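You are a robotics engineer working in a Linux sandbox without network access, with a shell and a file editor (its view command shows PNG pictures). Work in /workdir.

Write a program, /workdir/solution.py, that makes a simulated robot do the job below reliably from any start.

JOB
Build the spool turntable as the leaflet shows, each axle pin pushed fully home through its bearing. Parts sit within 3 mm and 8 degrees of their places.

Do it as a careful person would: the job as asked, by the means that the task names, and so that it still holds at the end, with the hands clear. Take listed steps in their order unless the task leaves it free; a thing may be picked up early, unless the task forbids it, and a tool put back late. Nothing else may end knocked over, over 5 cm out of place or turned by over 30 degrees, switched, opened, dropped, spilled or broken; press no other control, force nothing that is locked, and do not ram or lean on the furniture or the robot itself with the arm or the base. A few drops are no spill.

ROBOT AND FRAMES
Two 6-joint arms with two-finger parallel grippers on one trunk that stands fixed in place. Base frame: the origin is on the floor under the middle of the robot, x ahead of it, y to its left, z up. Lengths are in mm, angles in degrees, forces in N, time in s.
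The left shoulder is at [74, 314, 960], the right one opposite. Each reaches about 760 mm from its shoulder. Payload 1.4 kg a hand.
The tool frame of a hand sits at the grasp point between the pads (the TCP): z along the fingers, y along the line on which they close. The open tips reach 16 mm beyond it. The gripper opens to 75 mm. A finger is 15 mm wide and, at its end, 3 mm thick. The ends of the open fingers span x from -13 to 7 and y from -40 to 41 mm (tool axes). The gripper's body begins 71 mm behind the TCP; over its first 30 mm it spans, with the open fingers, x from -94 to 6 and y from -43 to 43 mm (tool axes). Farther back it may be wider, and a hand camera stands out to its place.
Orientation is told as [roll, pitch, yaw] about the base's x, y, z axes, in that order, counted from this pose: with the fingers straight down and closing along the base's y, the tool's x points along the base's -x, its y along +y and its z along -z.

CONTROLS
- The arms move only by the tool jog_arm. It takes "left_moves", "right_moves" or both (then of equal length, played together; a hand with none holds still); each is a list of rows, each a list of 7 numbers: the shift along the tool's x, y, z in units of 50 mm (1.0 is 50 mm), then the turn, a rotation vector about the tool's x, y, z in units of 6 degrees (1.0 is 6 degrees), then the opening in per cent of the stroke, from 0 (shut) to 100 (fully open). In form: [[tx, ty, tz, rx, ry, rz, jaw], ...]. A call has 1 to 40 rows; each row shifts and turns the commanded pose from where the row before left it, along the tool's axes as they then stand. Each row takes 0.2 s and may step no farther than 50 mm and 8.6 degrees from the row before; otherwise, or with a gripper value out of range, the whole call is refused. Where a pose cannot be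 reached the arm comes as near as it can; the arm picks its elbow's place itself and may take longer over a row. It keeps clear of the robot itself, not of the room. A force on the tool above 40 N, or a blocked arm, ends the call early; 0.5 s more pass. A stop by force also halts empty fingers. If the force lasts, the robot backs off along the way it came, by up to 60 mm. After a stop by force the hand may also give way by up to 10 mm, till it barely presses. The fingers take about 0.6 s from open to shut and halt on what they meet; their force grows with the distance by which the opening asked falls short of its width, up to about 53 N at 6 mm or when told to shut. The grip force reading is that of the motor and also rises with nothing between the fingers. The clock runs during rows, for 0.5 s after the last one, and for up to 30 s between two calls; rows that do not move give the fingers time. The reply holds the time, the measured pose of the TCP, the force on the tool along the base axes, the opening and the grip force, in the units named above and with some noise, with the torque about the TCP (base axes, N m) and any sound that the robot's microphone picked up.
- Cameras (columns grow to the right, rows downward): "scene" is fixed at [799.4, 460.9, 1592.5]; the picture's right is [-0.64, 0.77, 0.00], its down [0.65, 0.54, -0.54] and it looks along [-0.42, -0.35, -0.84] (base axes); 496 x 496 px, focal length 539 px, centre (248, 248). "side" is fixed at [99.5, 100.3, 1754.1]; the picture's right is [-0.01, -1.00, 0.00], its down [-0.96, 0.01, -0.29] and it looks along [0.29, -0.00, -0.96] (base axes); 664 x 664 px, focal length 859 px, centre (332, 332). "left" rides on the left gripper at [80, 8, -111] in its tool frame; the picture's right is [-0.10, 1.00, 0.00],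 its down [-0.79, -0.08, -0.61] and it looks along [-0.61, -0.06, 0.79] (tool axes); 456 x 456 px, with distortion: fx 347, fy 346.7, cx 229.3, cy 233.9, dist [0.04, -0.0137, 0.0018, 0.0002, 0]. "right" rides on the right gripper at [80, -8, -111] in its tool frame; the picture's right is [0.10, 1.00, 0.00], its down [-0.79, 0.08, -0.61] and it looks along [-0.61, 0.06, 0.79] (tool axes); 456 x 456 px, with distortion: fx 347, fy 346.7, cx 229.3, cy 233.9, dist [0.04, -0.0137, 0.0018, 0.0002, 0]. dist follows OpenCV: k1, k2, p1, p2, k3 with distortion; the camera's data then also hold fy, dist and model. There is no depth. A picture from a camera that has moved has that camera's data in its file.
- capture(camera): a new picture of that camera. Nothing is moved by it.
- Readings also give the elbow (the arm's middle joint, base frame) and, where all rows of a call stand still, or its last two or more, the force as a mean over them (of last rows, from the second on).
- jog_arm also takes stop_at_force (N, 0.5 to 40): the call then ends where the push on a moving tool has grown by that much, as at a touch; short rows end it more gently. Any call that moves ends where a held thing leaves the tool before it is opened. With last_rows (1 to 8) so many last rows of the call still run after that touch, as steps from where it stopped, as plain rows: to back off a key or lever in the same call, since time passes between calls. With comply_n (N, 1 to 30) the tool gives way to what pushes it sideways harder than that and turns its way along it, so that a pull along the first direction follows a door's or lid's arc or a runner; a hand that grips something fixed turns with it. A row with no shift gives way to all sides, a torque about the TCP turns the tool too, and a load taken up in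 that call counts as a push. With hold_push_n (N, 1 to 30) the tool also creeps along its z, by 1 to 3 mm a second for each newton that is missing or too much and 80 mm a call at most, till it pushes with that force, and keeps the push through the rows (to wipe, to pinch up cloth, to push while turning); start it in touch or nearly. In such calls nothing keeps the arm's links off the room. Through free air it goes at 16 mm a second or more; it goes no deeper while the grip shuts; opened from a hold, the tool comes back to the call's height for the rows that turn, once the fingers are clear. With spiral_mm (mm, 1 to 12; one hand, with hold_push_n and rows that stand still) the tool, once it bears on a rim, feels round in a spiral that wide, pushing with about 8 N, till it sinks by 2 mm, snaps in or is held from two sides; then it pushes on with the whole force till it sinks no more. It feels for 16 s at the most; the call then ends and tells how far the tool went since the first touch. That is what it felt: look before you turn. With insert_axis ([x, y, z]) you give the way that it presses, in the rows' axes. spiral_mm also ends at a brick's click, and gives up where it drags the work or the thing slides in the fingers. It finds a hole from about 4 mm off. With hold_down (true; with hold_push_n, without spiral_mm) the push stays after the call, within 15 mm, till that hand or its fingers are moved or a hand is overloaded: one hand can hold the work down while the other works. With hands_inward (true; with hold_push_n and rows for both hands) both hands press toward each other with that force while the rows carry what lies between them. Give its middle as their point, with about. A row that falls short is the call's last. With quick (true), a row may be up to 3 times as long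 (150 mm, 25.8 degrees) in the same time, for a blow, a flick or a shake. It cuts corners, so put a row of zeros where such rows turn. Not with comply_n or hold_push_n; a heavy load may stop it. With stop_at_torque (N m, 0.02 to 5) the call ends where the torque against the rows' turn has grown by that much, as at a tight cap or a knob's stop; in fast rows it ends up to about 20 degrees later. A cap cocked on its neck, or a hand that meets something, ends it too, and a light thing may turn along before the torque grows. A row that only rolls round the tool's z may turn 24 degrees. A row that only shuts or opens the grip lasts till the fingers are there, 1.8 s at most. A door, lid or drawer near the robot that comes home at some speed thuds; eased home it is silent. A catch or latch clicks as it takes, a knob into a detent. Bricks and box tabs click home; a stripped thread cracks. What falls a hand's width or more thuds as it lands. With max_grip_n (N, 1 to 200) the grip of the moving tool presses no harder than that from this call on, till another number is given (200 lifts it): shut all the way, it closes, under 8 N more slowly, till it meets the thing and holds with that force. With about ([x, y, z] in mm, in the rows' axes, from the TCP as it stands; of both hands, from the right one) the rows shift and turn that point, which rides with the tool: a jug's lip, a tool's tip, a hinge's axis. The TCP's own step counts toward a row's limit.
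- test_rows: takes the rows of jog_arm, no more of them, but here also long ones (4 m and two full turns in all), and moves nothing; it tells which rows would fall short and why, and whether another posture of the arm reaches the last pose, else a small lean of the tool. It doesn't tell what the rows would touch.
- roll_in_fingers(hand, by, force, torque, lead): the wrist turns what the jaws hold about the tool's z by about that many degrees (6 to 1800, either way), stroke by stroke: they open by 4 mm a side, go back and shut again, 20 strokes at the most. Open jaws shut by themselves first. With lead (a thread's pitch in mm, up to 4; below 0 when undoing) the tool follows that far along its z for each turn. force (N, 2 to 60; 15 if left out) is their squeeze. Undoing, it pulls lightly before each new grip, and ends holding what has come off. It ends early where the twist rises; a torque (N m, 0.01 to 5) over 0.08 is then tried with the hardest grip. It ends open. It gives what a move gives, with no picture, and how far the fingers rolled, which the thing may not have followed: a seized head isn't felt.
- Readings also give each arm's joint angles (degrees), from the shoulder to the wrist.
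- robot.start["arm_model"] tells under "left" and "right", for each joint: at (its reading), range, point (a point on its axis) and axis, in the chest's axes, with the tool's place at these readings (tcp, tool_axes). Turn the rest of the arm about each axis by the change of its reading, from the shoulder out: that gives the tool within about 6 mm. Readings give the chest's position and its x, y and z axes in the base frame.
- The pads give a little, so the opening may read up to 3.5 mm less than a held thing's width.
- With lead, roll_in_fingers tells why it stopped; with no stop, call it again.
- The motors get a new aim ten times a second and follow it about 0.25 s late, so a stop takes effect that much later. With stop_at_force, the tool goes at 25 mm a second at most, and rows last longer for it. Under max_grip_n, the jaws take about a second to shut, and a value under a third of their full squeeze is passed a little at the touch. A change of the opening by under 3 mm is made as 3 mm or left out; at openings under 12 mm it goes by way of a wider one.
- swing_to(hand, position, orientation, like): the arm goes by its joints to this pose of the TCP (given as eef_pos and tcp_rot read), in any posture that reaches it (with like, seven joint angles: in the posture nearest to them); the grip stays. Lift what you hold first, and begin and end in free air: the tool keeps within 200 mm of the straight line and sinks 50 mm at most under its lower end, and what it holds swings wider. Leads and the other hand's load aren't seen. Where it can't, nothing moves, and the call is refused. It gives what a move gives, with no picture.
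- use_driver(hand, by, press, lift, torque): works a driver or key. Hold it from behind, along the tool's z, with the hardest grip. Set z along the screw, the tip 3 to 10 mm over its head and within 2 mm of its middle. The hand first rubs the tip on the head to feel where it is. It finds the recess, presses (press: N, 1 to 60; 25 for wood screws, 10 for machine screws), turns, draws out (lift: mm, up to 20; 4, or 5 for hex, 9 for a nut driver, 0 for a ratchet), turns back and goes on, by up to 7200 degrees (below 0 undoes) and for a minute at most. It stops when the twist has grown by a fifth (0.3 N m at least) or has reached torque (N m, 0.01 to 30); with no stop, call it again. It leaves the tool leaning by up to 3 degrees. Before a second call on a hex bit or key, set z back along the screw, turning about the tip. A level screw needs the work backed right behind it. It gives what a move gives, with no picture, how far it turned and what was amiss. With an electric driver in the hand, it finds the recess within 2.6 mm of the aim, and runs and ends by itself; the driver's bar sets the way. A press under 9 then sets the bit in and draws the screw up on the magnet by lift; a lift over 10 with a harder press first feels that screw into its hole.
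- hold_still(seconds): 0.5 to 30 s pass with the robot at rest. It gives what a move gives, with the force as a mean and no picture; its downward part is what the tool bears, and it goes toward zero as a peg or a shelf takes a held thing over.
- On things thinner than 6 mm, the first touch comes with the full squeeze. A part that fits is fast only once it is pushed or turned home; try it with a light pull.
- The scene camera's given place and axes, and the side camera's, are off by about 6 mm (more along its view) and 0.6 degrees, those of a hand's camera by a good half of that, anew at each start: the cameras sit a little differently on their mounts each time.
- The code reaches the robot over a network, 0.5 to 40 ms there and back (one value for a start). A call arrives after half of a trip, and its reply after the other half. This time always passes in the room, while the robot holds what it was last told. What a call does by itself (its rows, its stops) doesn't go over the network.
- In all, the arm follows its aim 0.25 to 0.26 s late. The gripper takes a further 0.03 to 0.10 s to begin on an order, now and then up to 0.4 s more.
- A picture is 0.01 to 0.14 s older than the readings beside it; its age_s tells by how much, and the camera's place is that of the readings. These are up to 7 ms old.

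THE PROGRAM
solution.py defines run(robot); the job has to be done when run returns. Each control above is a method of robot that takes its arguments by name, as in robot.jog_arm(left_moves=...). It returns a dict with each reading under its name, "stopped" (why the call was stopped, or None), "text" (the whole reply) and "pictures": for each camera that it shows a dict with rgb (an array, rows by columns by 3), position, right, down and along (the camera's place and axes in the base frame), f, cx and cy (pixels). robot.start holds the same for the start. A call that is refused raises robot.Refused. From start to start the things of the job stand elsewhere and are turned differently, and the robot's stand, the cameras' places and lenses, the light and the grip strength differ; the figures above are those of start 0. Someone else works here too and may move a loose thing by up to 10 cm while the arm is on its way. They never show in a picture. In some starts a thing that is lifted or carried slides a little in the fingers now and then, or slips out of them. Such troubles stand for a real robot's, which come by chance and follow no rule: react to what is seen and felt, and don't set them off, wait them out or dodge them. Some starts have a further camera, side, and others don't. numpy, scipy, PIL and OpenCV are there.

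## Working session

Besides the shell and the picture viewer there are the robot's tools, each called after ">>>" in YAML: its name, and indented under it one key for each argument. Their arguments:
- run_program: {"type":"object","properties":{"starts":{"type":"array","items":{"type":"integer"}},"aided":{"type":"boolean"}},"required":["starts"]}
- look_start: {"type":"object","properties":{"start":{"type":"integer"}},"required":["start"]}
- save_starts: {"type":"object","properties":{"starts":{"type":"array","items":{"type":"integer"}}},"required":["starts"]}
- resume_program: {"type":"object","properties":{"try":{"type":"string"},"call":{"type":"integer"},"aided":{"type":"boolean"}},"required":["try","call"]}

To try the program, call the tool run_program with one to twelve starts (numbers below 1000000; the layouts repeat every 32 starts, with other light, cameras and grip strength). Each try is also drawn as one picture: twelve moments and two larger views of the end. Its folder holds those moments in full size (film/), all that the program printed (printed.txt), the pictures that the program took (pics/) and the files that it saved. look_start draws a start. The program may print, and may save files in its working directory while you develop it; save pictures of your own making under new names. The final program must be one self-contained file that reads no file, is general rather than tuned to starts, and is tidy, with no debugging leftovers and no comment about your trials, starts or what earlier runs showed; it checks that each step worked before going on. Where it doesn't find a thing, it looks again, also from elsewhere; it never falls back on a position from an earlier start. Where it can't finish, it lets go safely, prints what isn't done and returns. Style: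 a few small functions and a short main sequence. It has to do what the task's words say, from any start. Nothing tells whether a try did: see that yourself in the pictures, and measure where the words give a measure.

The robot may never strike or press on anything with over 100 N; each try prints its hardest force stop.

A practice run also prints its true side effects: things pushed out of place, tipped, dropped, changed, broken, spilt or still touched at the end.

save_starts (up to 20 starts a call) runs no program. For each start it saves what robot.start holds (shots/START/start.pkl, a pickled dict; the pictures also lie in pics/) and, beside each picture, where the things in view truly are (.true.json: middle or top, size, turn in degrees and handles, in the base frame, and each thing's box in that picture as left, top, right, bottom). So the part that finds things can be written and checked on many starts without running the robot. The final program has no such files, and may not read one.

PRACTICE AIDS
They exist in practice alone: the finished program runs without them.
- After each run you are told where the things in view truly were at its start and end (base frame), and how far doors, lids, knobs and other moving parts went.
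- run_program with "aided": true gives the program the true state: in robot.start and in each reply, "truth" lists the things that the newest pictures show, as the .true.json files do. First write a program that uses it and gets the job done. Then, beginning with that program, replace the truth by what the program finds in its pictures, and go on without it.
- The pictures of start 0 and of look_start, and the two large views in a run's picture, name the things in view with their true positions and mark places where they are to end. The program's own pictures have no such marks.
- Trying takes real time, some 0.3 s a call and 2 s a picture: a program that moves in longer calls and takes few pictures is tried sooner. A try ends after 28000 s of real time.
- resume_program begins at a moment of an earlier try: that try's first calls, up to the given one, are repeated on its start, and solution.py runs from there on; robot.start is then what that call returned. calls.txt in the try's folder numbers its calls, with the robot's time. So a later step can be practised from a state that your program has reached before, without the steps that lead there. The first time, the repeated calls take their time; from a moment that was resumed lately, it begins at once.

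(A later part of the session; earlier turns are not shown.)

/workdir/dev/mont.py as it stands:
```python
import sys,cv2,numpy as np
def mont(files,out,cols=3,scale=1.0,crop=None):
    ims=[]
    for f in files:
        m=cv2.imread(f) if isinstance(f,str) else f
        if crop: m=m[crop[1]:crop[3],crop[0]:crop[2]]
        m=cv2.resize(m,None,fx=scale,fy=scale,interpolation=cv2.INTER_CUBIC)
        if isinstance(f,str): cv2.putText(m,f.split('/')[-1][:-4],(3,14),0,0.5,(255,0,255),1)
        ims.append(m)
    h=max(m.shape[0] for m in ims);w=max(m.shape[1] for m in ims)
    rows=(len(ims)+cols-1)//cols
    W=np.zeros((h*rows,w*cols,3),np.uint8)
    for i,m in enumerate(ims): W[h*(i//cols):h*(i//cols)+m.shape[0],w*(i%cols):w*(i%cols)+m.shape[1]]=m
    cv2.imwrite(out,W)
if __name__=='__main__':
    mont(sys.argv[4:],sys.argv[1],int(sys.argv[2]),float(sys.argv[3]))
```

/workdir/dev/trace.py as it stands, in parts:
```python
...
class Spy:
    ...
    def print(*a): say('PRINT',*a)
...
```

View /workdir/runs/042_start4024/film.png

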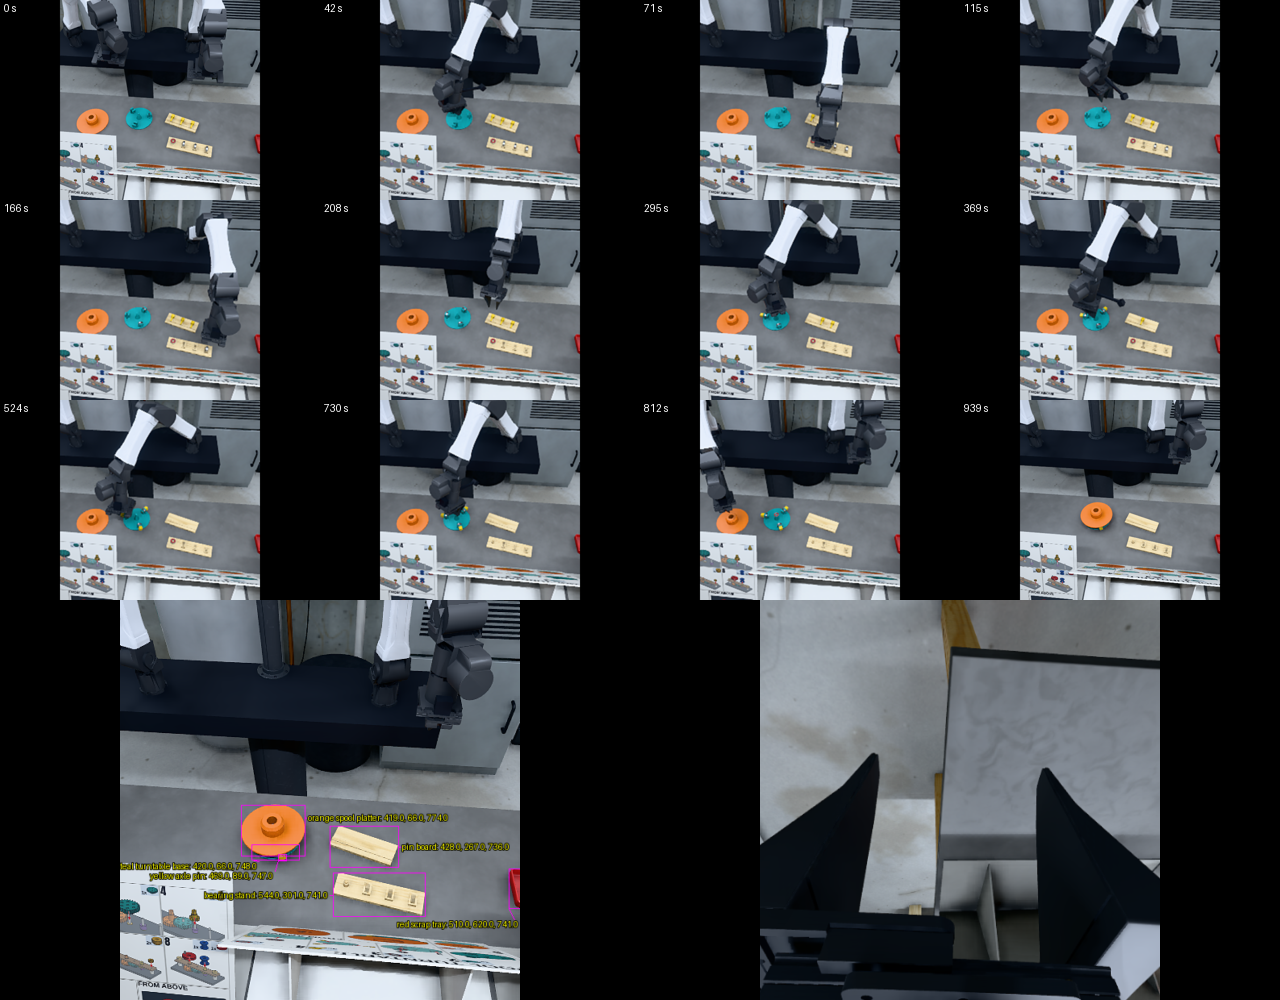

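```bash
cd /workdir && cat src/g_main.py && sed -n 1,400p src/f_steps.py
```

```text
# ---------------------------------------------------------------- the job

STEPS = {"the upright bearings": fit_wheels, "the axle pins": fit_pins,
         "the flat bearing": fit_bearing, "the platter": fit_platter}


def attempt(step, left, right):
    """Does a step, and takes it up again with a fresh look where it goes wrong."""
    troubles = []
    while len(troubles) < 14:
        try:
            left.collect()
            right.collect()
            find_parts(left, right)
            if left.held and troubles and troubles.count(troubles[-1]) % 3 == 0:    # a new grip may help
                lay_down(left, left.held)
            step(left, right)
            return True
        except (Trouble, left.robot.Refused) as trouble:
            troubles.append(str(trouble))
            print(f"Trying again: {trouble}.")
    return False


def run(robot):
    left, right = Hand(robot, "left"), Hand(robot, "right")
    for done, step in enumerate(STEPS.values()):
        if not attempt(step, left, right):
            print("Not done:", ", ".join(list(STEPS)[done:]))
            break
    left.retire()
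    right.retire()
# ---------------------------------------------------------------- the base

def facing_site(arm, shape, site=np.eye(4)):
    """A site of a large part, turned so that its x points away from the arm's shoulder."""
    pose = arm.known[shape] @ site
    return site @ at(yaw=arm.facing(pose[:3, 3]) - direction(pose[:3, 0]))


def find_parts(left, right):
    """Looks for the large parts whose places are not known."""
    unlinked = BASE not in right.known
    if PLATTER in right.missing:
        left.park()
        right.survey(PLATTER, *[BASE] * unlinked)
    if left.missing & {*HOLDERS}:
        right.park()
        left.survey(*HOLDERS)
    if unlinked:
        right.link(left)


def work_spot(left, right):
    """A place for the base, near its own, that suits both arms and is clear of the table's edge and the other parts."""
    base = left.known[BASE][:3, 3]
    left.adopt(right, PLATTER)
    others = np.vstack([apply(left.known[shape], shape.points) for shape in (STAND, BOARD, PLATTER)])
    front = max(left.edge + 110, TRUNK_FRONT + 195)

    def cost(spot):
        room = norm(others[:, :2] - spot[:2], axis=1).min()
        far_left, far_right = left.distance(spot), right.distance(apply(right.bridge, spot))
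        return (0.2 * norm(spot - base) + 10 * max(0, 105 - room) + 5 * max(0, front - spot[0])
                + max(0, far_left - 470) + max(0, far_right - 520) + max(0, 400 - far_left))

    return min((base + (x, y, 0) for x, y in product(range(-160, 161, 10), repeat=2)), key=cost)


def shift_base(arm, shift, turn):
    """Lifts the base a little by its post, and sets it down shifted and turned."""
    site = facing_site(arm, BASE) @ at(yaw=-turn / 2)
    grips = [pinch(lean / 4 - 6.5, 31, lean, aside) for lean in LEANS[:5] for aside in (0, -15, 15)]
    ends = arm.known[BASE] @ site, at(*shift) @ arm.known[BASE] @ at(yaw=turn) @ site
    arm.approach(BASE, site, [arm.choose(grips, lambda grip: [end @ grip for end in ends])], 34, (2, 2, 2, 2, 2, 5))
    arm.grip(0, 25)
    arm.check_grip(4, 20)
    start, in_hand = arm.known[BASE], inv(arm.pose) @ arm.known[BASE]
    way = [at(*np.multiply(shift, share)) @ start @ at(0, 0, height, turn * share) @ inv(in_hand)
           for share, height in ((0, 14), (0.33, 14), (0.67, 14), (1, 14), (1, 1))]
    try:
        arm.move(*way, pace=14)
    finally:
        arm.known[BASE] = arm.pose @ in_hand
        arm.grip(34)
    arm.rise()
    arm.locate(BASE)


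def fork_turn(left, seat):
    """The turn of the base that makes the fork with this seat face the left shoulder."""
    base = left.known[BASE]
    return wrap(left.facing(base[:3, 3]) + 180 - direction(base[:3, :3] @ seat.pose[:3, 3]))


def next_seat(left, seats):
    return min((seat for seat in seats if not seat.filled), key=lambda seat: abs(fork_turn(left, seat)))


def set_base(left, right, seat=None):
    """Sets the base where both hands can work on it, with one of its forks, or this seat's, toward the left arm."""
    for _ in range(3):
        base, spot = left.known[BASE][:3, 3], work_spot(left, right)
        turn = fork_turn(left, seat or PIN_SEATS[0]) + left.facing(spot) - left.facing(base)
        turn = wrap(turn, 360 if seat else 120)
        if norm(spot - base) < 25 and abs(turn) < 15:
            return
        arm, other = sorted((left, right), key=lambda arm: max(arm.distance(base), 500) + 70 * bool(arm.held))
        if arm.held:
            lay_down(arm, arm.held)
        other.park()
        right.adopt(left, BASE)
        try:
            shift_base(arm, spot - base, np.clip(turn, -130, 130))
        except Trouble:
            left.missing.add(BASE)
            raise
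        finally:
            other.adopt(arm, BASE)
        right.park()
    raise Trouble("the base does not stay where it is set down")


# ---------------------------------------------------------------- small parts that have fallen

def table_height(left):
    return np.median([left.known[shape][2, 3] for shape in HOLDERS])


def look_at(left, place, aside):
    """A near view of a place, by which the map is brought up to date; None if the camera cannot get there."""
    tools = [hand(place, left.facing(place) + aside, lean) @ at(z=-115) for lean in (30, 20, 40, 10, 0)]
    try:
        left.travel(left.choose(tools, lambda tool: [tool]))
    except Trouble:
        return None
    view = left.look()
    for shape in HOLDERS:
        if norm(left.known[shape][:3, 3] - place) < 200 and view.shows(shape, left.known[shape]) > 0.55:
            pose, quality = track(view, shape, left.known[shape])
            if quality > 0.55:
                left.known[shape] = left.level(view, pose)
    return view


def strays(left, part, place, aside, least):
    """The pose, merit and shape of all that looks like a loose part of this kind near a place, the best first."""
    view = look_at(left, place, aside)
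    if not view:
        return []
    view.hide(STAND.hulls[1:], left.known[STAND])
    for seat in SEATS:
        view.hide(seat.part.hulls if seat.filled else [], left.known[seat.holder] @ seat.pose)
    fits = sorted(loose_parts(view, part, table_height(left), left.space), key=lambda fit: -fit[1])
    return [fit for fit in fits if fit[1] > least and -60 < fit[0][0, 3] - left.edge < 390]    # then the leaflet


def find_stray(left, part, start):
    """Looks over the table, from a start outward, till a fallen part is seen well; gives the shape of its rest."""
    grid = box(left.edge + np.array([70, 180, 290]), range(-170, 500, 160), (TABLE,))
    places = sorted([start, *grid], key=lambda place: norm(place - start))
    for aside, place in product((0, -50, 50), places):
        for (glimpse, *_), turn in product(strays(left, part, place, aside, 0.58)[:2], (0, -50, 50)):
            for pose, merit, shape in strays(left, part, glimpse[:3, 3], turn, 0.62):
                if norm((pose - glimpse)[:3, 3]) < (45 if merit > 0.7 else 12):
                    left.known[shape] = pose
                    return shape
    raise Trouble(f"the {part.name} that fell is not to be seen")


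def lay_down(left, part):
    """Sets the held part down on free table, as nearly as may be the way round in which it is wanted."""
    def fitness(tool):
        pose = tool @ left.focus
        if part is PIN:
            return pose[0, 0]
        flat = abs((pose @ left.held.rings[0][0])[2, 2])
        return 2 - flat if part is WHEEL and flat < 0.22 else flat

    def resting(spot, aside, lean):
        tool = hand(spot, left.facing(spot) + aside, lean) @ at(*-left.focus[:3, 3])
        return raised(tool, spot[2] - apply(tool @ left.focus, left.held.points)[:, 2].min())

    ys = [left.known[shape][1, 3] for shape in (*HOLDERS, PLATTER)]
    spots = box(np.arange(max(left.edge + 60, TRUNK_FRONT + 160), left.edge + 260, 25),
                np.arange(min(ys), max(ys) + 60, 25), (table_height(left),))
    spots = sorted(spots, key=lambda spot: abs(left.distance(spot) - 400) / 8 - min(left.space(spot), 70))
    tools = [resting(*choice) for choice in product(spots[:30], (0, -55, 55, -110, 110), (-36, -10, 3, 15, 30))]
    tools.sort(key=lambda tool: -round(20 * fitness(tool)))
    tool = next((tool for tool in tools if left.ease(tool, raised(tool, LIFT)) > 0.85
                 and left.room(raised(tool, 2), left.width + 8) > 6), left.origin)
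    try:
        left.travel(raised(tool, LIFT))
        left.move(raised(tool, 10), pace=10)
        left.move(raised(tool, -2), pace=3, touching=True)
    finally:
        left.let_go(left.width + 9)
    left.rise()


def recount(left, part):
    """Makes sure that a part that is missing has not dropped into a seat, on the base or back on the stand."""
    for holder, aside in ((BASE, 0), (STAND, 0), (STAND, -35), (STAND, 35)):
        seats = [seat for seat in SEATS if seat.holder is holder and seat.part is part and not seat.filled]
        view = seats and look_at(left, left.known[holder][:3, 3], aside)
        for seat in seats:
            if view and seen_in(view, seat, left.known[holder]) is not None:
                seat.filled = True
                raise Trouble(f"the {part.name} has dropped into a seat of the {holder.name}")


def stray_grip(left, part, shape):
    """A grip for which a fallen part leaves room, its width, and whether the part can be fitted from it."""
    pose = left.known[shape]
    upright = inv(pose) @ at(*pose[:3, 3], direction(pose[:3, 1]) - 90)
    headings = {BEARING: range(0, 360, 20), WHEEL: (90, -90, 0, 180), PIN: (0, 180)}[shape]
    proper = proper_grips(left, part) if shape is part and pose[2, 2] > 0.9 else []
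    if part is BEARING:
        proper = [at(0, 0, 5, heading) @ grip for grip in proper for heading in headings]
    makeshift = [upright @ pinch(lean / 15 - 2, 0.8, lean, heading) for lean in (44, 30, 15, 0) for heading in headings]
    for margin, (index, grip) in product((2, 0, -4), enumerate(proper + makeshift)):
        tool, width = pose @ grip, np.ptp(apply(inv(grip), shape.hulls[0])[:, 1])
        if left.ease(tool, raised(tool, LIFT)) > 0.8 and left.room(raised(tool, 4), width + 10) > margin:
            return grip, width, index < len(proper)
    raise Trouble(f"the {part.name} that fell cannot be reached")


def recover(left, part):
    """Picks up a part that has fallen. One that lies the wrong way round is first laid down anew."""
    start = np.r_[left.pose[:2, 3], TABLE]
    left.grip(75)
    recount(left, part)
    shape = find_stray(left, part, start)
    grip, width, proper = stray_grip(left, part, shape)
    left.approach(shape, at(), [grip], width + 10, (1.5, 1.5, 1.2, 3, 3, 4))
    left.grip(0)
    left.check_grip(width - 4, width + 1.5)
    left.hold(shape, left.known[shape])
    left.rise()
    if not proper:
        lay_down(left, part)
        raise Trouble(f"the {part.name} lay the wrong way round")


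# ---------------------------------------------------------------- the small parts

WIDTHS = {WHEEL: 7, PIN: 14, BEARING: 22}
GRIPS = {WHEEL: [pinch(-4, 2, lean, heading) for lean in LEANS for heading in (0, 180)],
         PIN: [pinch(np.clip(lean / 4.5 - 8.7, -9, -2), -0.5, lean) for lean in (30, 35, 39, *range(25, -20, -5))],
         BEARING: [pinch(lean / 15 - 3, -4.5, lean) for lean in LEANS]}


def proper_grips(left, part):
    """The grips from which a part can be fitted. The flat bearing must keep its lean as far as the post."""
    post = left.known[BASE] @ facing_site(left, BASE, POST.pose)
    return [grip for grip in GRIPS[part] if part is not BEARING or left.ease(post @ grip) > 0.85]


def fetch(left, part):
    """Takes a part of this kind: one that is missing from all seats, or else the next from its holder."""
    stock = [seat for seat in STOCK if seat.part is part]
    if sum(seat.filled for seat in SEATS if seat.part is part) < len(stock):
        return recover(left, part)
    seat = next(seat for seat in stock if seat.filled)
    site, width = facing_site(left, STAND, seat.pose) if part is BEARING else seat.pose, WIDTHS[part]
    try:
        left.approach(seat.holder, site, proper_grips(left, part), width + 18, (1.5, 1.5, 1.5, 1.5, 2.5, 2))
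    except Trouble:
        seat.filled = seat.holder in left.missing    # if the holder is in its place, the part may not be
        raise
    seat.filled = left.grip(0) > 3
    left.check_grip(width - 4, width + 1.5)
    left.hold(part, left.known[seat.holder] @ site)
    seat.filled = False
    left.rise()


def check_seat(left, seat):
    """Looks whether the part is in its seat, and gives its shift and turn from there."""
    seat.filled = True
    miss = seen_in(left.locate(BASE), seat, left.known[BASE])
    seat.filled = miss is not None
    if not seat.filled:
        raise Trouble(f"the {seat.part.name} is not in its seat")
    return miss


def fit_wheel(left, right):
    """Lowers an upright bearing into a fork till the fingers are just over its walls, and lets it go."""
    set_base(left, right)
    if not left.held:
        fetch(left, WHEEL)
    seat = next_seat(left, WHEEL_SEATS)
    sites = [seat.pose @ hand((0, 0, 0), heading, lean) @ frame(left.focus[:3, :3], 0)
             for lean in LEANS for heading in (0, 180)]
    site = left.choose(sites, lambda site: [left.goal(BASE, site)])
    left.come_over(BASE, raised(site, 22))
    release = raised(site, 10.5 - apply(site @ inv(left.focus), TIP)[2] + site[2, 3])
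    for above in (6, 10, 14):
        left.steer(BASE, raised(site, 22), (1.7, 0.6, 2.2, 1.5, 3, 1.5), above)
        left.move(left.goal(BASE, release), pace=2.5, touching=True)
        left.locate(BASE)
        if norm(left.miss(BASE, release)[:3]) < 4:
            break
    else:
        raise Trouble("the upright bearing did not go into its fork")
    left.let_go(22)
    left.rise()
    check_seat(left, seat)


def fit_wheels(left, right):
    while not all(seat.filled for seat in WHEEL_SEATS):
        fit_wheel(left, right)


def squeeze_pin(left, seat, gap):
    """Presses a pin home, with one finger on its head and the other behind the fork."""
    left.grip(49 + gap)
    left.steer(BASE, seat.pose @ at(10.5 - gap / 2), (2, 1.5, 1.2, 2, 2, 2))
    for force in (6, 200, 6):    # a sudden squeeze or release would jolt the base
        left.grip(0, force)
    left.grip(50, 6)
    left.rise()


def square_pin(left, seat):
    """Sets a pin's head square, by closing the fingers gently on its sides."""
    grips = [pinch(lean / 4 - back, -4, lean, heading) for lean in LEANS for heading, back in ((0, 10.7), (180, 4))]
    left.approach(BASE, seat.pose, grips, 26, (1.5, 0.7, 1.5, 1.5, 3, 2))
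    left.grip(0, 6)
    left.grip(26, 6)
    left.rise()


def mend_pin(left, seat, gap, roll):
    """Looks at a pin from the side and mends it if it stands out or is turned by more than this; tells if it did."""
    grips = [pinch(-4, -2, lean, heading) for lean in LEANS for heading in (90, -90)]
    left.focus = inv(left.choose(grips, lambda grip: [left.known[BASE] @ seat.pose @ grip]))
    left.come_over(BASE, seat.pose @ at(10.5))
    miss = check_seat(left, seat)
    if -miss[0] > gap:
        squeeze_pin(left, seat, -miss[0])
    elif abs(miss[3]) > roll:
        square_pin(left, seat)
    else:
        return False
    return True


def fit_pin(left, right):
    """Slides a pin through a fork and its bearing."""
    seat = next_seat(left, PIN_SEATS)
    set_base(left, right, seat)
    if not left.held:
        fetch(left, PIN)
    if left.focus[2, 0] < 0.38:    # held so steeply that the fingers would hide the fork
        lay_down(left, PIN)
        recover(left, PIN)
    left.come_over(BASE, seat.pose @ at(-30))
    left.move(left.goal(BASE, seat.pose @ at(-30, 0, 8)), pace=12)
    left.locate(BASE)
    left.steer(BASE, seat.pose @ at(-24), (1.5, 0.9, 0.8, 3, 1.5, 1.5), above=0)
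    outside = left.pose @ left.focus @ at(-4) @ inv(left.focus)
    try:
        for depth in (-12, 1, 2):
            left.move(left.goal(BASE, seat.pose @ at(depth)), pace=2.5, touching=True)
            left.locate(BASE)
            if left.miss(BASE, seat.pose)[0] > -3:
                break
        if left.miss(BASE, seat.pose)[0] < -5:
            raise Trouble("the pin did not go in")
    except Trouble:
        left.move(outside, pace=4, touching=True)
        raise
    left.let_go(26)
    seat.filled = True
    left.rise()


def settle_pins(left, right, limits):
    """Goes round the forks till a whole round finds every pin home and square."""
    for gap, roll in (*limits, (1.5, 8), (1.5, 8), (1.5, 90), (1.5, 90)):
        if not POST.filled:    # with its bearing on, the post cannot be gripped
            set_base(left, right)
        if not any([mend_pin(left, seat, gap, roll) for seat in PIN_SEATS]):
            return
    raise Trouble("a pin does not go home")


def fit_pins(left, right):
    while not all(seat.filled for seat in PIN_SEATS):
        fit_pin(left, right)
    settle_pins(left, right, [(0.6, 5), (0.9, 5), (1.2, 6), (1.3, 6), (1.5, 7)])


def line_of_sight(watcher):
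    """The direction from a hand's camera to the centre post; along it, places are seen least well."""
    ray = (watcher.known[BASE] @ POST.pose - watcher.pose @ watcher.mount)[:3, 3]
    return ray / norm(ray)


def seated(watcher, error):
    sight = line_of_sight(watcher)
    return norm(np.cross(error[:3], sight)) < 2.2 and abs(error[:3] @ sight) < 6 and norm(error[3:]) < 4


def lower(arm, watcher, miss, rim):
    """Lowers the held part over something whose top is `rim` above its seat, mending its aim by `miss`."""
    def toward(error, height):
        here, error = arm.pose @ arm.focus, error - (*aside, height, 0, 0, 0)
        return frame(twist(-error)[:3, :3] @ here[:3, :3], here[:3, 3] - error[:3]) @ inv(arm.focus)

    tolerance = np.array([0.7, 0.7, 1.5, 1.2, 1.2, 20])
    outward = at(yaw=arm.facing(arm.pose[:3, 3]))[:2, 0]    # the soft arm yields this way as it presses down
    for short, doubt in ((0.7, 0), (1.7, 0), (1, -1.3), (1, 1.3), (1, -2.6), (1, 2.6)):
        aside = doubt * line_of_sight(watcher)[:2] - short * outward
        for height, pace in ((28, 10), (12, 6), (3, 3)):
            arm.move(toward(miss(), rim + height), pace=pace)
        error = miss()
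        for _ in range(3):
            if (abs(error - (*aside, rim + 3, 0, 0, 0)) < 1.4 * tolerance).all():
                break
            arm.nudge(toward(error, rim + 3), arm.focus, tolerance)
            error = miss()
        for _ in range(3):
            arm.move(toward(error, max(-2, min(error[2], rim) - 5)), pace=2, touching=True)
            error = miss()
            if seated(watcher, error):
                return
            if error[:2] @ outward > 2.3:
                break
```

```bash
cd /workdir && ls runs/042_start4020/pics/*.png | xargs -n1 basename | tr '\n' ' '; echo; tail -130 runs/042_start4020/calls.txt | cut -c1-110 | grep -n capture | tail -50
```

```text
000_left.png 000_right.png 000_scene.png 000_side.png 004_right.png 008_left.png 014_right.png 016_right.png 019_right.png 025_right.png 031_left.png 033_left.png 037_left.png 043_left.png 045_left.png 050_left.png 053_left.png 056_left.png 061_left.png 063_left.png 066_left.png 071_left.png 073_left.png 078_left.png 081_left.png 085_left.png 089_left.png 091_left.png 095_left.png 099_left.png 101_left.png 108_left.png 112_left.png 116_left.png 119_left.png 128_left.png 130_left.png 133_left.png 136_left.png 140_left.png 142_left.png 146_left.png 151_left.png 153_left.png 156_left.png 158_left.png 160_left.png 162_left.png 169_left.png 171_left.png 174_left.png 181_left.png 185_left.png 188_left.png 190_left.png 194_left.png 196_left.png 199_left.png 205_left.png 207_left.png 210_left.png 216_left.png 218_left.png 221_left.png 228_left.png 232_left.png 234_left.png 236_left.png 241_left.png 243_left.png 245_left.png 253_left.png 255_left.png 257_left.png 261_left.png 262_left.png 266_left.png 269_left.png 276_left.png 277_left.png 281_left.png 283_left.png 290_left.png 291_left.png 295_left.png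 297_left.png 304_left.png 305_left.png 309_left.png 311_left.png 314_left.png 316_left.png 322_left.png 323_left.png 326_left.png 328_left.png 335_left.png 336_left.png 340_left.png 342_left.png 345_left.png 350_left.png 351_left.png 355_left.png 357_left.png 359_left.png 362_left.png 367_left.png 368_left.png 371_left.png 374_left.png 378_left.png 383_left.png 384_left.png 387_left.png 389_left.png 395_left.png 398_left.png 403_left.png 404_left.png 406_left.png 407_left.png 410_left.png 412_left.png 415_left.png 420_left.png 421_left.png 423_left.png 424_left.png 426_left.png 427_left.png 429_left.png 430_left.png 433_left.png 436_left.png 440_left.png 444_left.png 445_left.png 447_left.png 449_left.png 451_left.png 453_left.png 455_left.png 458_left.png 461_left.png 462_left.png 464_left.png 465_left.png 467_left.png 468_left.png 472_right.png 474_right.png 476_right.png 481_left.png 484_left.png 486_left.png 488_left.png 490_left.png 497_left.png 499_left.png 501_left.png 504_left.png 
12:335 734.8 s capture
13:336 736.2 s capture
16:339 744.1 s capture
18:341 748.2 s capture
23:346 758.0 s capture
26:349 763.4 s capture
31:354 774.8 s capture
32:355 776.2 s capture
34:357 781.7 s capture
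35:358 783.2 s capture
38:361 791.1 s capture
40:363 795.2 s capture
42:365 799.0 s capture
47:370 809.7 s capture
48:371 811.0 s capture
50:373 818.9 s capture
51:374 820.2 s capture
53:376 825.5 s capture
54:377 826.9 s capture
56:379 832.3 s capture
57:380 833.6 s capture
60:383 839.9 s capture
62:385 843.4 s capture
66:389 850.7 s capture
70:393 859.5 s capture
71:394 861.2 s capture
73:396 865.3 s capture
75:398 869.2 s capture
77:400 873.4 s capture
79:402 877.7 s capture
81:404 881.6 s capture
84:407 887.1 s capture
86:409 893.9 s capture
87:410 895.3 s capture
89:412 900.7 s capture
90:413 902.2 s capture
92:415 907.5 s capture
93:416 909.1 s capture
97:420 919.7 s capture
99:422 922.9 s capture
101:424 925.6 s capture
106:429 938.3 s capture
108:431 944.0 s capture
110:433 946.8 s capture
112:435 949.6 s capture
114:437 952.7 s capture
121:444 965.8 s capture
123:446 969.0 s capture
125:448 972.0 s capture
128:451 976.3 s capture
```

```bash
cd /workdir && P=runs/042_start4020/pics; python3 dev/mont.py /tmp/m4020.png 3 1.0 $P/445_left.png $P/451_left.png $P/455_left.png $P/461_left.png $P/465_left.png $P/468_left.png
python3 - <<'E'
import glob,os,sys
sys.path.insert(0,'/workdir/dev')
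from mont import mont
fs=[]
for s in range(4013,4025):
    P=f'/workdir/runs/042_start{s}/pics'
    names=sorted(os.path.basename(f) for f in glob.glob(P+'/*.png'))
    # last left picture before the last block of right pictures
    idx=[i for i,n in enumerate(names) if 'right' in n]
    # first right picture after the pins were settled: walk back from last while gaps small
    j=idx[-1]
    for i in reversed(idx):
        if j-i<14: j=i
    k=max(i for i in range(j) if 'left' in names[i])
    fs.append(P+'/'+names[k]); print(s,names[k])
mont(fs,'/tmp/mall.png',4,0.8)
E
```

```text
4013 425_left.png
4014 504_left.png
4015 571_left.png
4016 403_left.png
4017 386_left.png
4018 445_left.png
4019 494_left.png
4020 468_left.png
4021 449_left.png
4022 477_left.png
4023 501_left.png
4024 413_left.png
```

View /tmp/m4020.png

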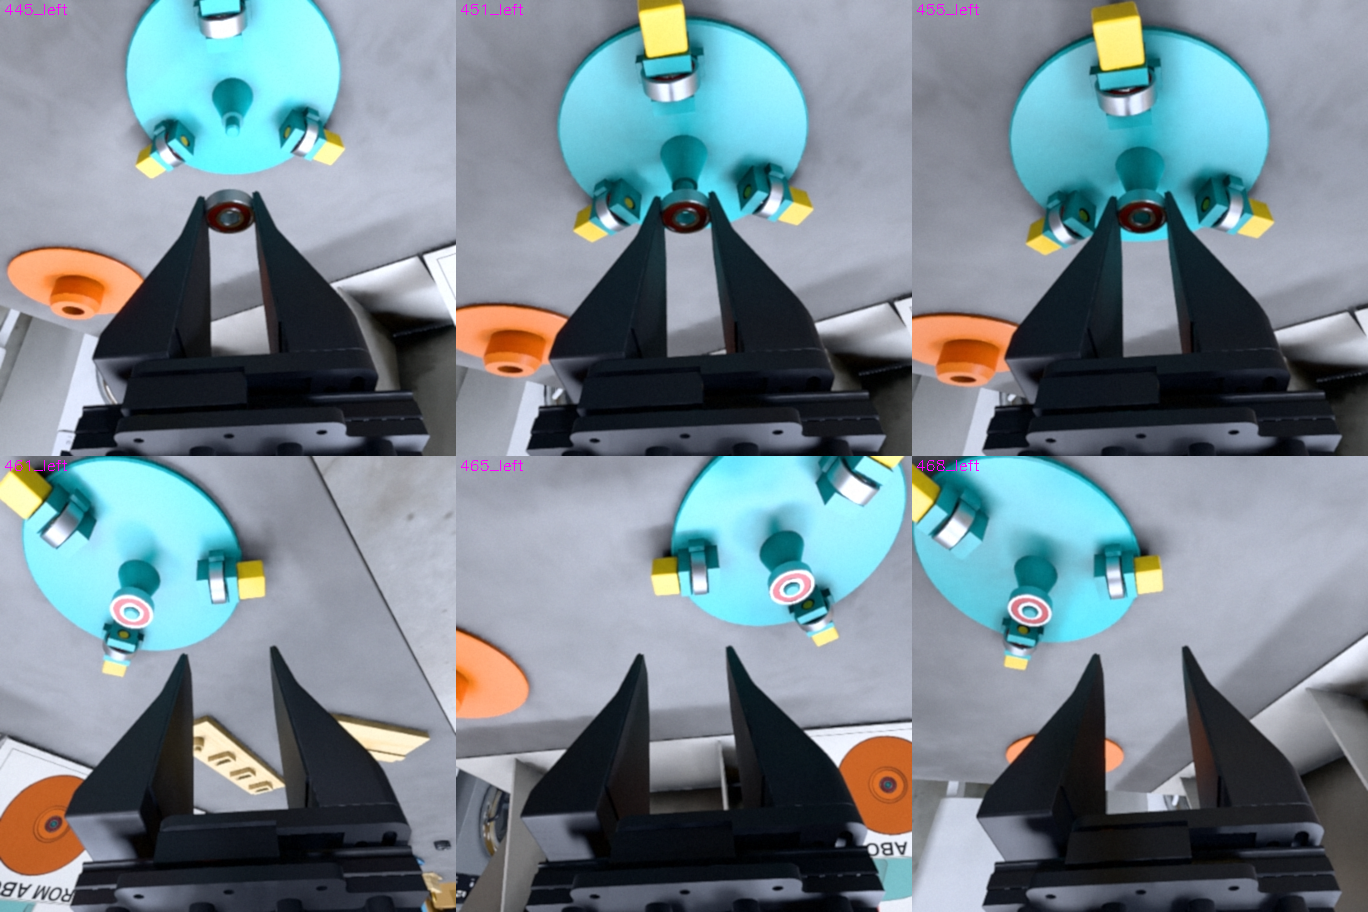

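View /tmp/mall.png

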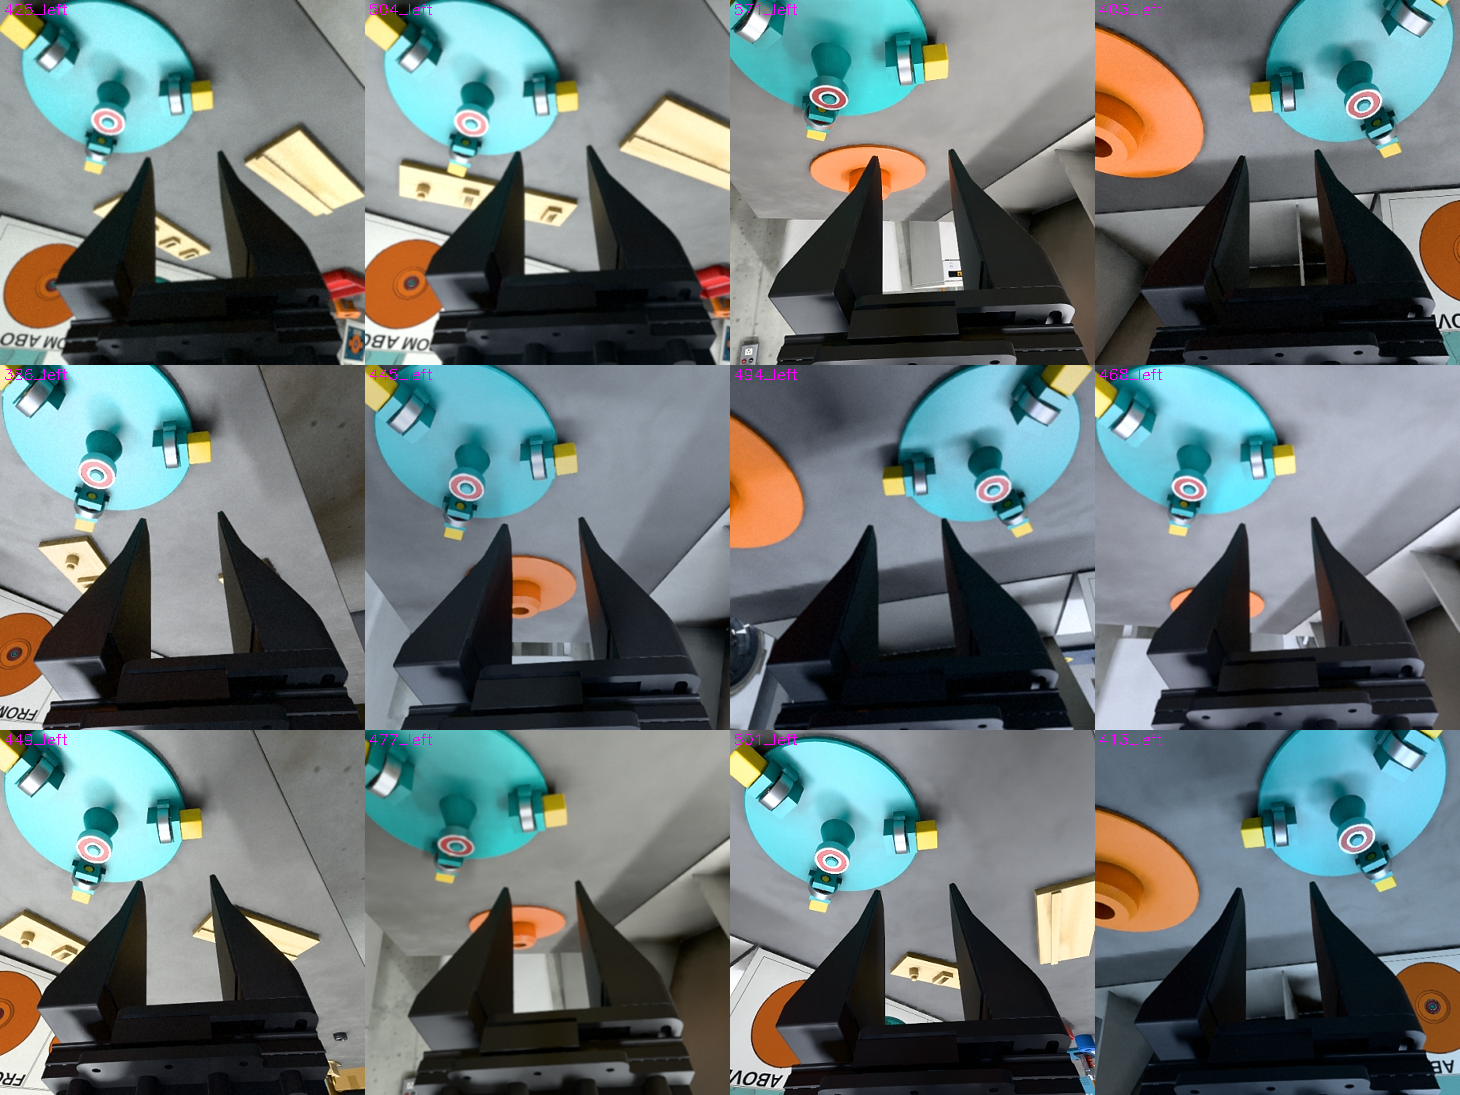

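```bash
cd /workdir && python3 - <<'E'
import glob,os,sys
sys.path.insert(0,'/workdir/dev')
from mont import mont
fs=[]
for s in range(4013,4025):
    P=f'/workdir/runs/042_start{s}/pics'
    fs.append(sorted(glob.glob(P+'/*_left.png'))[-1])
mont(fs,'/tmp/mend.png',4,0.8)
E
cat runs/042_start4024/printed.txt; grep -n -i "left the\|stopped" runs/042_start4024/calls.txt | head; tail -75 runs/042_start4024/calls.txt | cut -c1-100 | tr '\n' ';'; echo; ls runs/042_start4024/pics/*.png | xargs -n1 basename | tail -45 | tr '\n' ' '; sed -n 400,520p src/f_steps.py
```

```text
Trying again: stopped in row 7 (right hand): the held thing left the tool; the commanded pose is now the measured one.
Trying again: stopped in row 10 (right hand): the held thing left the tool; the commanded pose is now the measured one.
Trying again: the base is not where it was.
362 787.4 s jog_arm;363 787.5 s capture;364 788.9 s capture;365 794.8 s jog_arm;366 795.9 s jog_arm;367 799.6 s jog_arm;368 799.7 s capture;369 802.9 s jog_arm;370 802.9 s capture;371 805.9 s jog_arm;372 806.0 s capture;373 808.6 s jog_arm;374 810.3 s jog_arm;375 812.2 s jog_arm;376 814.4 s jog_arm;377 815.9 s jog_arm;378 818.1 s jog_arm;379 818.1 s capture;380 821.5 s jog_arm;381 821.5 s capture;382 824.5 s jog_arm;383 824.5 s capture;384 827.3 s jog_arm;385 830.1 s jog_arm;386 834.0 s jog_arm;387 837.5 s jog_arm;388 837.6 s capture;389 842.6 s jog_arm;390 842.6 s capture;391 845.6 s jog_arm;392 847.6 s jog_arm;393 851.3 s jog_arm;394 852.9 s jog_arm;395 855.2 s jog_arm;396 855.2 s capture;397 858.2 s jog_arm;398 858.3 s capture;399 861.6 s jog_arm;400 861.6 s capture;401 864.6 s jog_arm;402 866.8 s jog_arm;403 868.9 s jog_arm;404 869.0 s capture;405 871.5 s jog_arm;406 874.0 s jog_arm;407 875.9 s jog_arm;408 879.5 s jog_arm;409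 879.5 s capture;410 882.9 s jog_arm;411 889.1 s jog_arm;412 892.4 s jog_arm;413 892.5 s capture;414 895.4 s jog_arm;415 898.6 s jog_arm;416 898.6 s capture;417 905.9 s jog_arm;418 905.9 s capture;419 908.7 s jog_arm;420 908.7 s capture;421 912.0 s jog_arm;422 912.0 s capture;423 915.3 s jog_arm;424 915.3 s capture;425 917.9 s jog_arm;426 920.0 s jog_arm;427 920.1 s capture;428 923.3 s jog_arm;429 923.3 s capture;430 926.3 s jog_arm;431 926.3 s capture;432 928.1 s jog_arm;433 930.7 s jog_arm;434 930.7 s capture;435 934.9 s jog_arm;436 939.4 s jog_arm;
371_left.png 373_left.png 375_left.png 377_left.png 379_left.png 381_left.png 384_left.png 385_left.png 387_left.png 389_left.png 391_left.png 394_left.png 396_left.png 398_left.png 400_left.png 403_left.png 406_left.png 407_left.png 409_left.png 410_left.png 412_left.png 413_left.png 417_right.png 419_right.png 421_right.png 429_right.png 431_right.png 433_right.png 438_left.png 440_left.png 447_right.png 449_right.png 451_right.png 455_right.png 460_left.png 464_left.png 467_left.png 470_left.png 472_left.png 474_left.png 476_left.png 479_left.png 481_left.png 483_left.png 486_left.png                 break
    raise Trouble(f"the {arm.held.name} does not go down into its seat")


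def offset(part, seat):
    """The shift and the tilt of a round part from its seat."""
    return np.r_[(part - seat)[:3, 3], np.degrees(np.cross(seat[:3, 2], part[:3, 2]))]


def fit_bearing(left, right):
    """Slips the flat bearing over the centre post, and looks whether that has jolted a pin."""
    def miss():
        left.locate(BASE)
        return offset(left.pose @ left.focus, left.known[BASE] @ POST.pose)

    if POST.filled:
        return
    set_base(left, right)
    if not left.held:
        fetch(left, BEARING)
    heading = direction(inv(left.focus)[:3, 1]) - 90
    sites = [facing_site(left, BASE, POST.pose) @ at(yaw=aside - heading) for aside in (0, -20, 20)]
    left.come_over(BASE, left.choose(sites, lambda site: [left.goal(BASE, site)]))
    lower(left, left, miss, 9)
    left.let_go(36)
    left.rise()
    check_seat(left, POST)
    settle_pins(left, right, [(1.5, 8)])


# ---------------------------------------------------------------- the platter

def take_platter(left, right):
    left.park()
    site = facing_site(right, PLATTER)
    ends = right.known[PLATTER] @ site, right.known[BASE] @ facing_site(right, BASE, at(z=28))
    grips = [pinch(lean / 10 - 5.5, 14, lean) for lean in LEANS]
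    grip = right.choose(grips, lambda grip: [end @ grip for end in ends])
    right.approach(PLATTER, site, [grip], 75, (2, 2, 2, 1.5, 1.5, 8))
    right.grip(0)
    right.check_grip(44, 52)
    right.hold(PLATTER, right.known[PLATTER] @ site)
    right.rise()


def watch_base(left):
    """Sets the left camera where it sees the base under the platter."""
    site = left.known[BASE] @ facing_site(left, BASE)
    tools = [site @ at(yaw=aside) @ hand((-125, 0, 95), 0, lean) for lean in (40, 35) for aside in (0, -15, -30, -45)]
    left.grip(0, 10)
    left.travel(left.choose(tools, lambda tool: [tool]))
    left.locate(BASE)


def fit_platter(left, right):
    """The right hand sets the platter over the flat bearing, while the left one watches from the side."""
    def miss():
        if right.held:
            left.known[PLATTER] = at(*(right.pose @ right.focus - right.known[PLATTER])[:3, 3]) @ left.known[PLATTER]
            right.known[PLATTER] = right.pose @ right.focus
        view = left.locate(PLATTER)
        view.hide(PLATTER.hulls, left.known[PLATTER])
        shaded = (left.known[PLATTER] - left.known[BASE])[2, 3] < 55
        spread = (2, 2, 0.01, 0.01, 0.01, 1) if shaded else (6, 6, 5, 1.5, 1.5, 2)
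        left.known[BASE] = view.fit(loaded(BASE), left.known[BASE], spread, WIDE)[0]
        return offset(left.known[PLATTER], left.known[BASE] @ at(z=28))

    right.adopt(left, BASE)
    if not right.held:
        take_platter(left, right)
    watch_base(left)
    right.adopt(left, BASE)
    right.travel(raised(right.goal(BASE, facing_site(right, BASE, at(z=28))), 45))
    right.known[PLATTER] = right.pose @ right.focus
    left.adopt(right, PLATTER)
    lower(right, left, miss, 7)
    right.let_go(75)
    right.rise()
    if not seated(left, miss()):
        raise Trouble("the platter does not sit on its bearing")
```

View /tmp/mend.png

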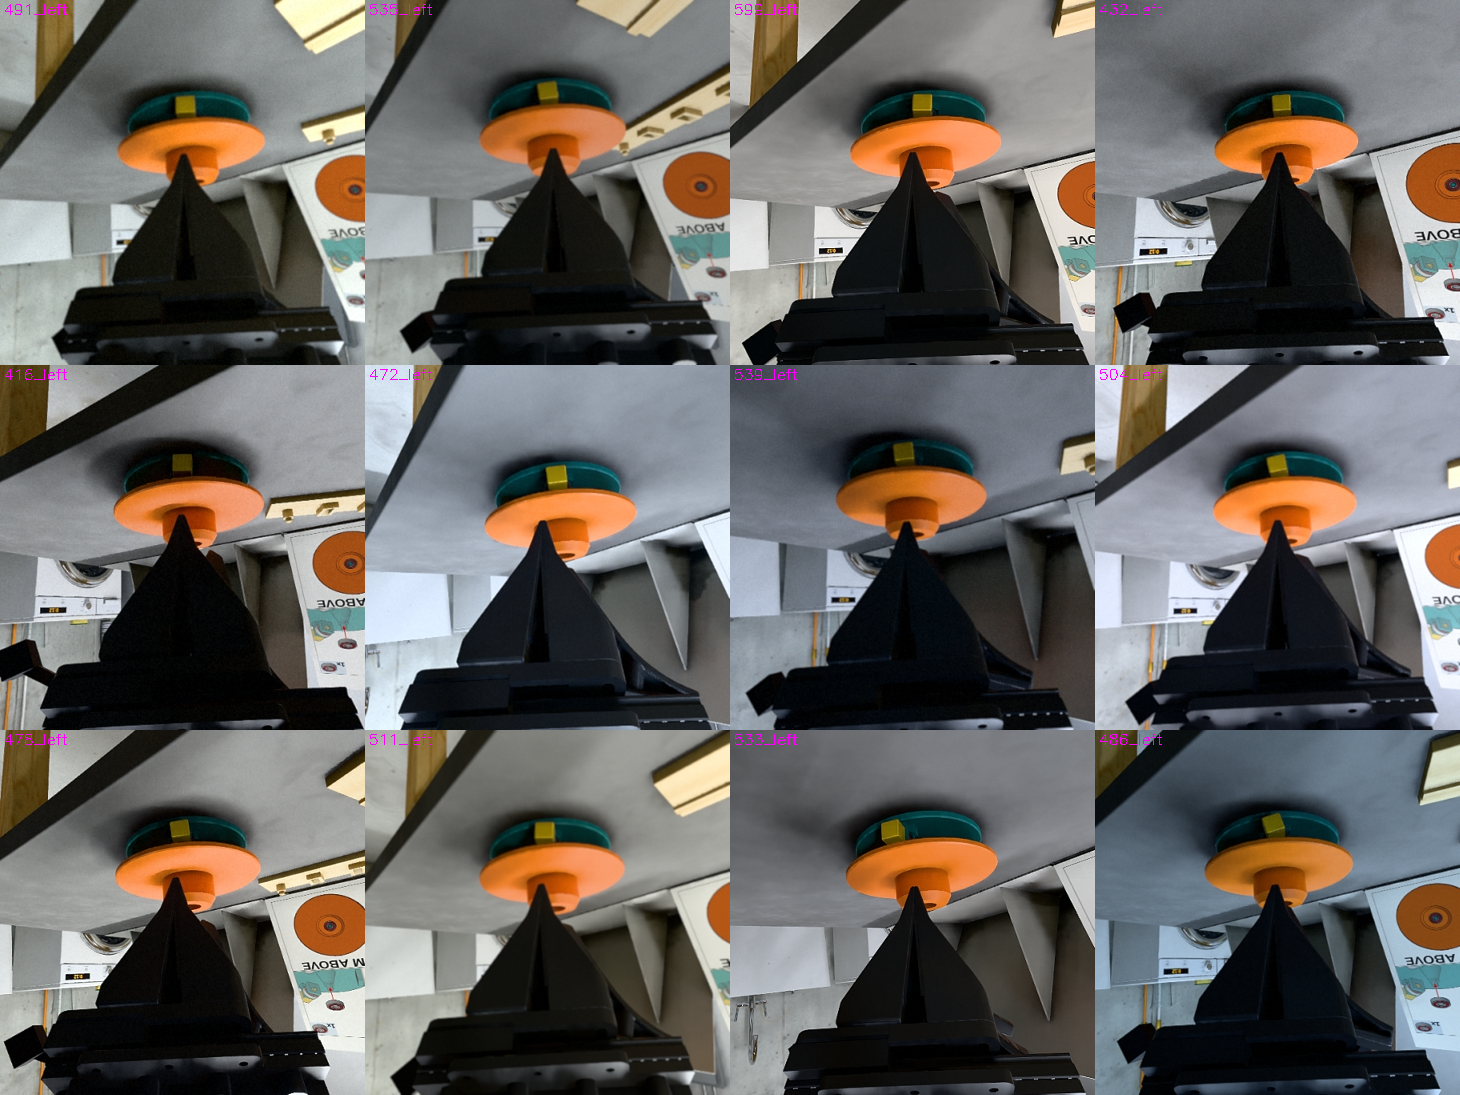

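```bash
cd /workdir && P=runs/042_start4024/pics; python3 dev/mont.py /tmp/m4024.png 4 0.8 $P/407_left.png $P/410_left.png $P/413_left.png $P/421_right.png $P/429_right.png $P/433_right.png $P/438_left.png $P/440_left.png $P/447_right.png $P/455_right.png $P/460_left.png $P/464_left.png $P/467_left.png $P/472_left.png $P/479_left.png $P/486_left.png
```

```text
(no output)
```

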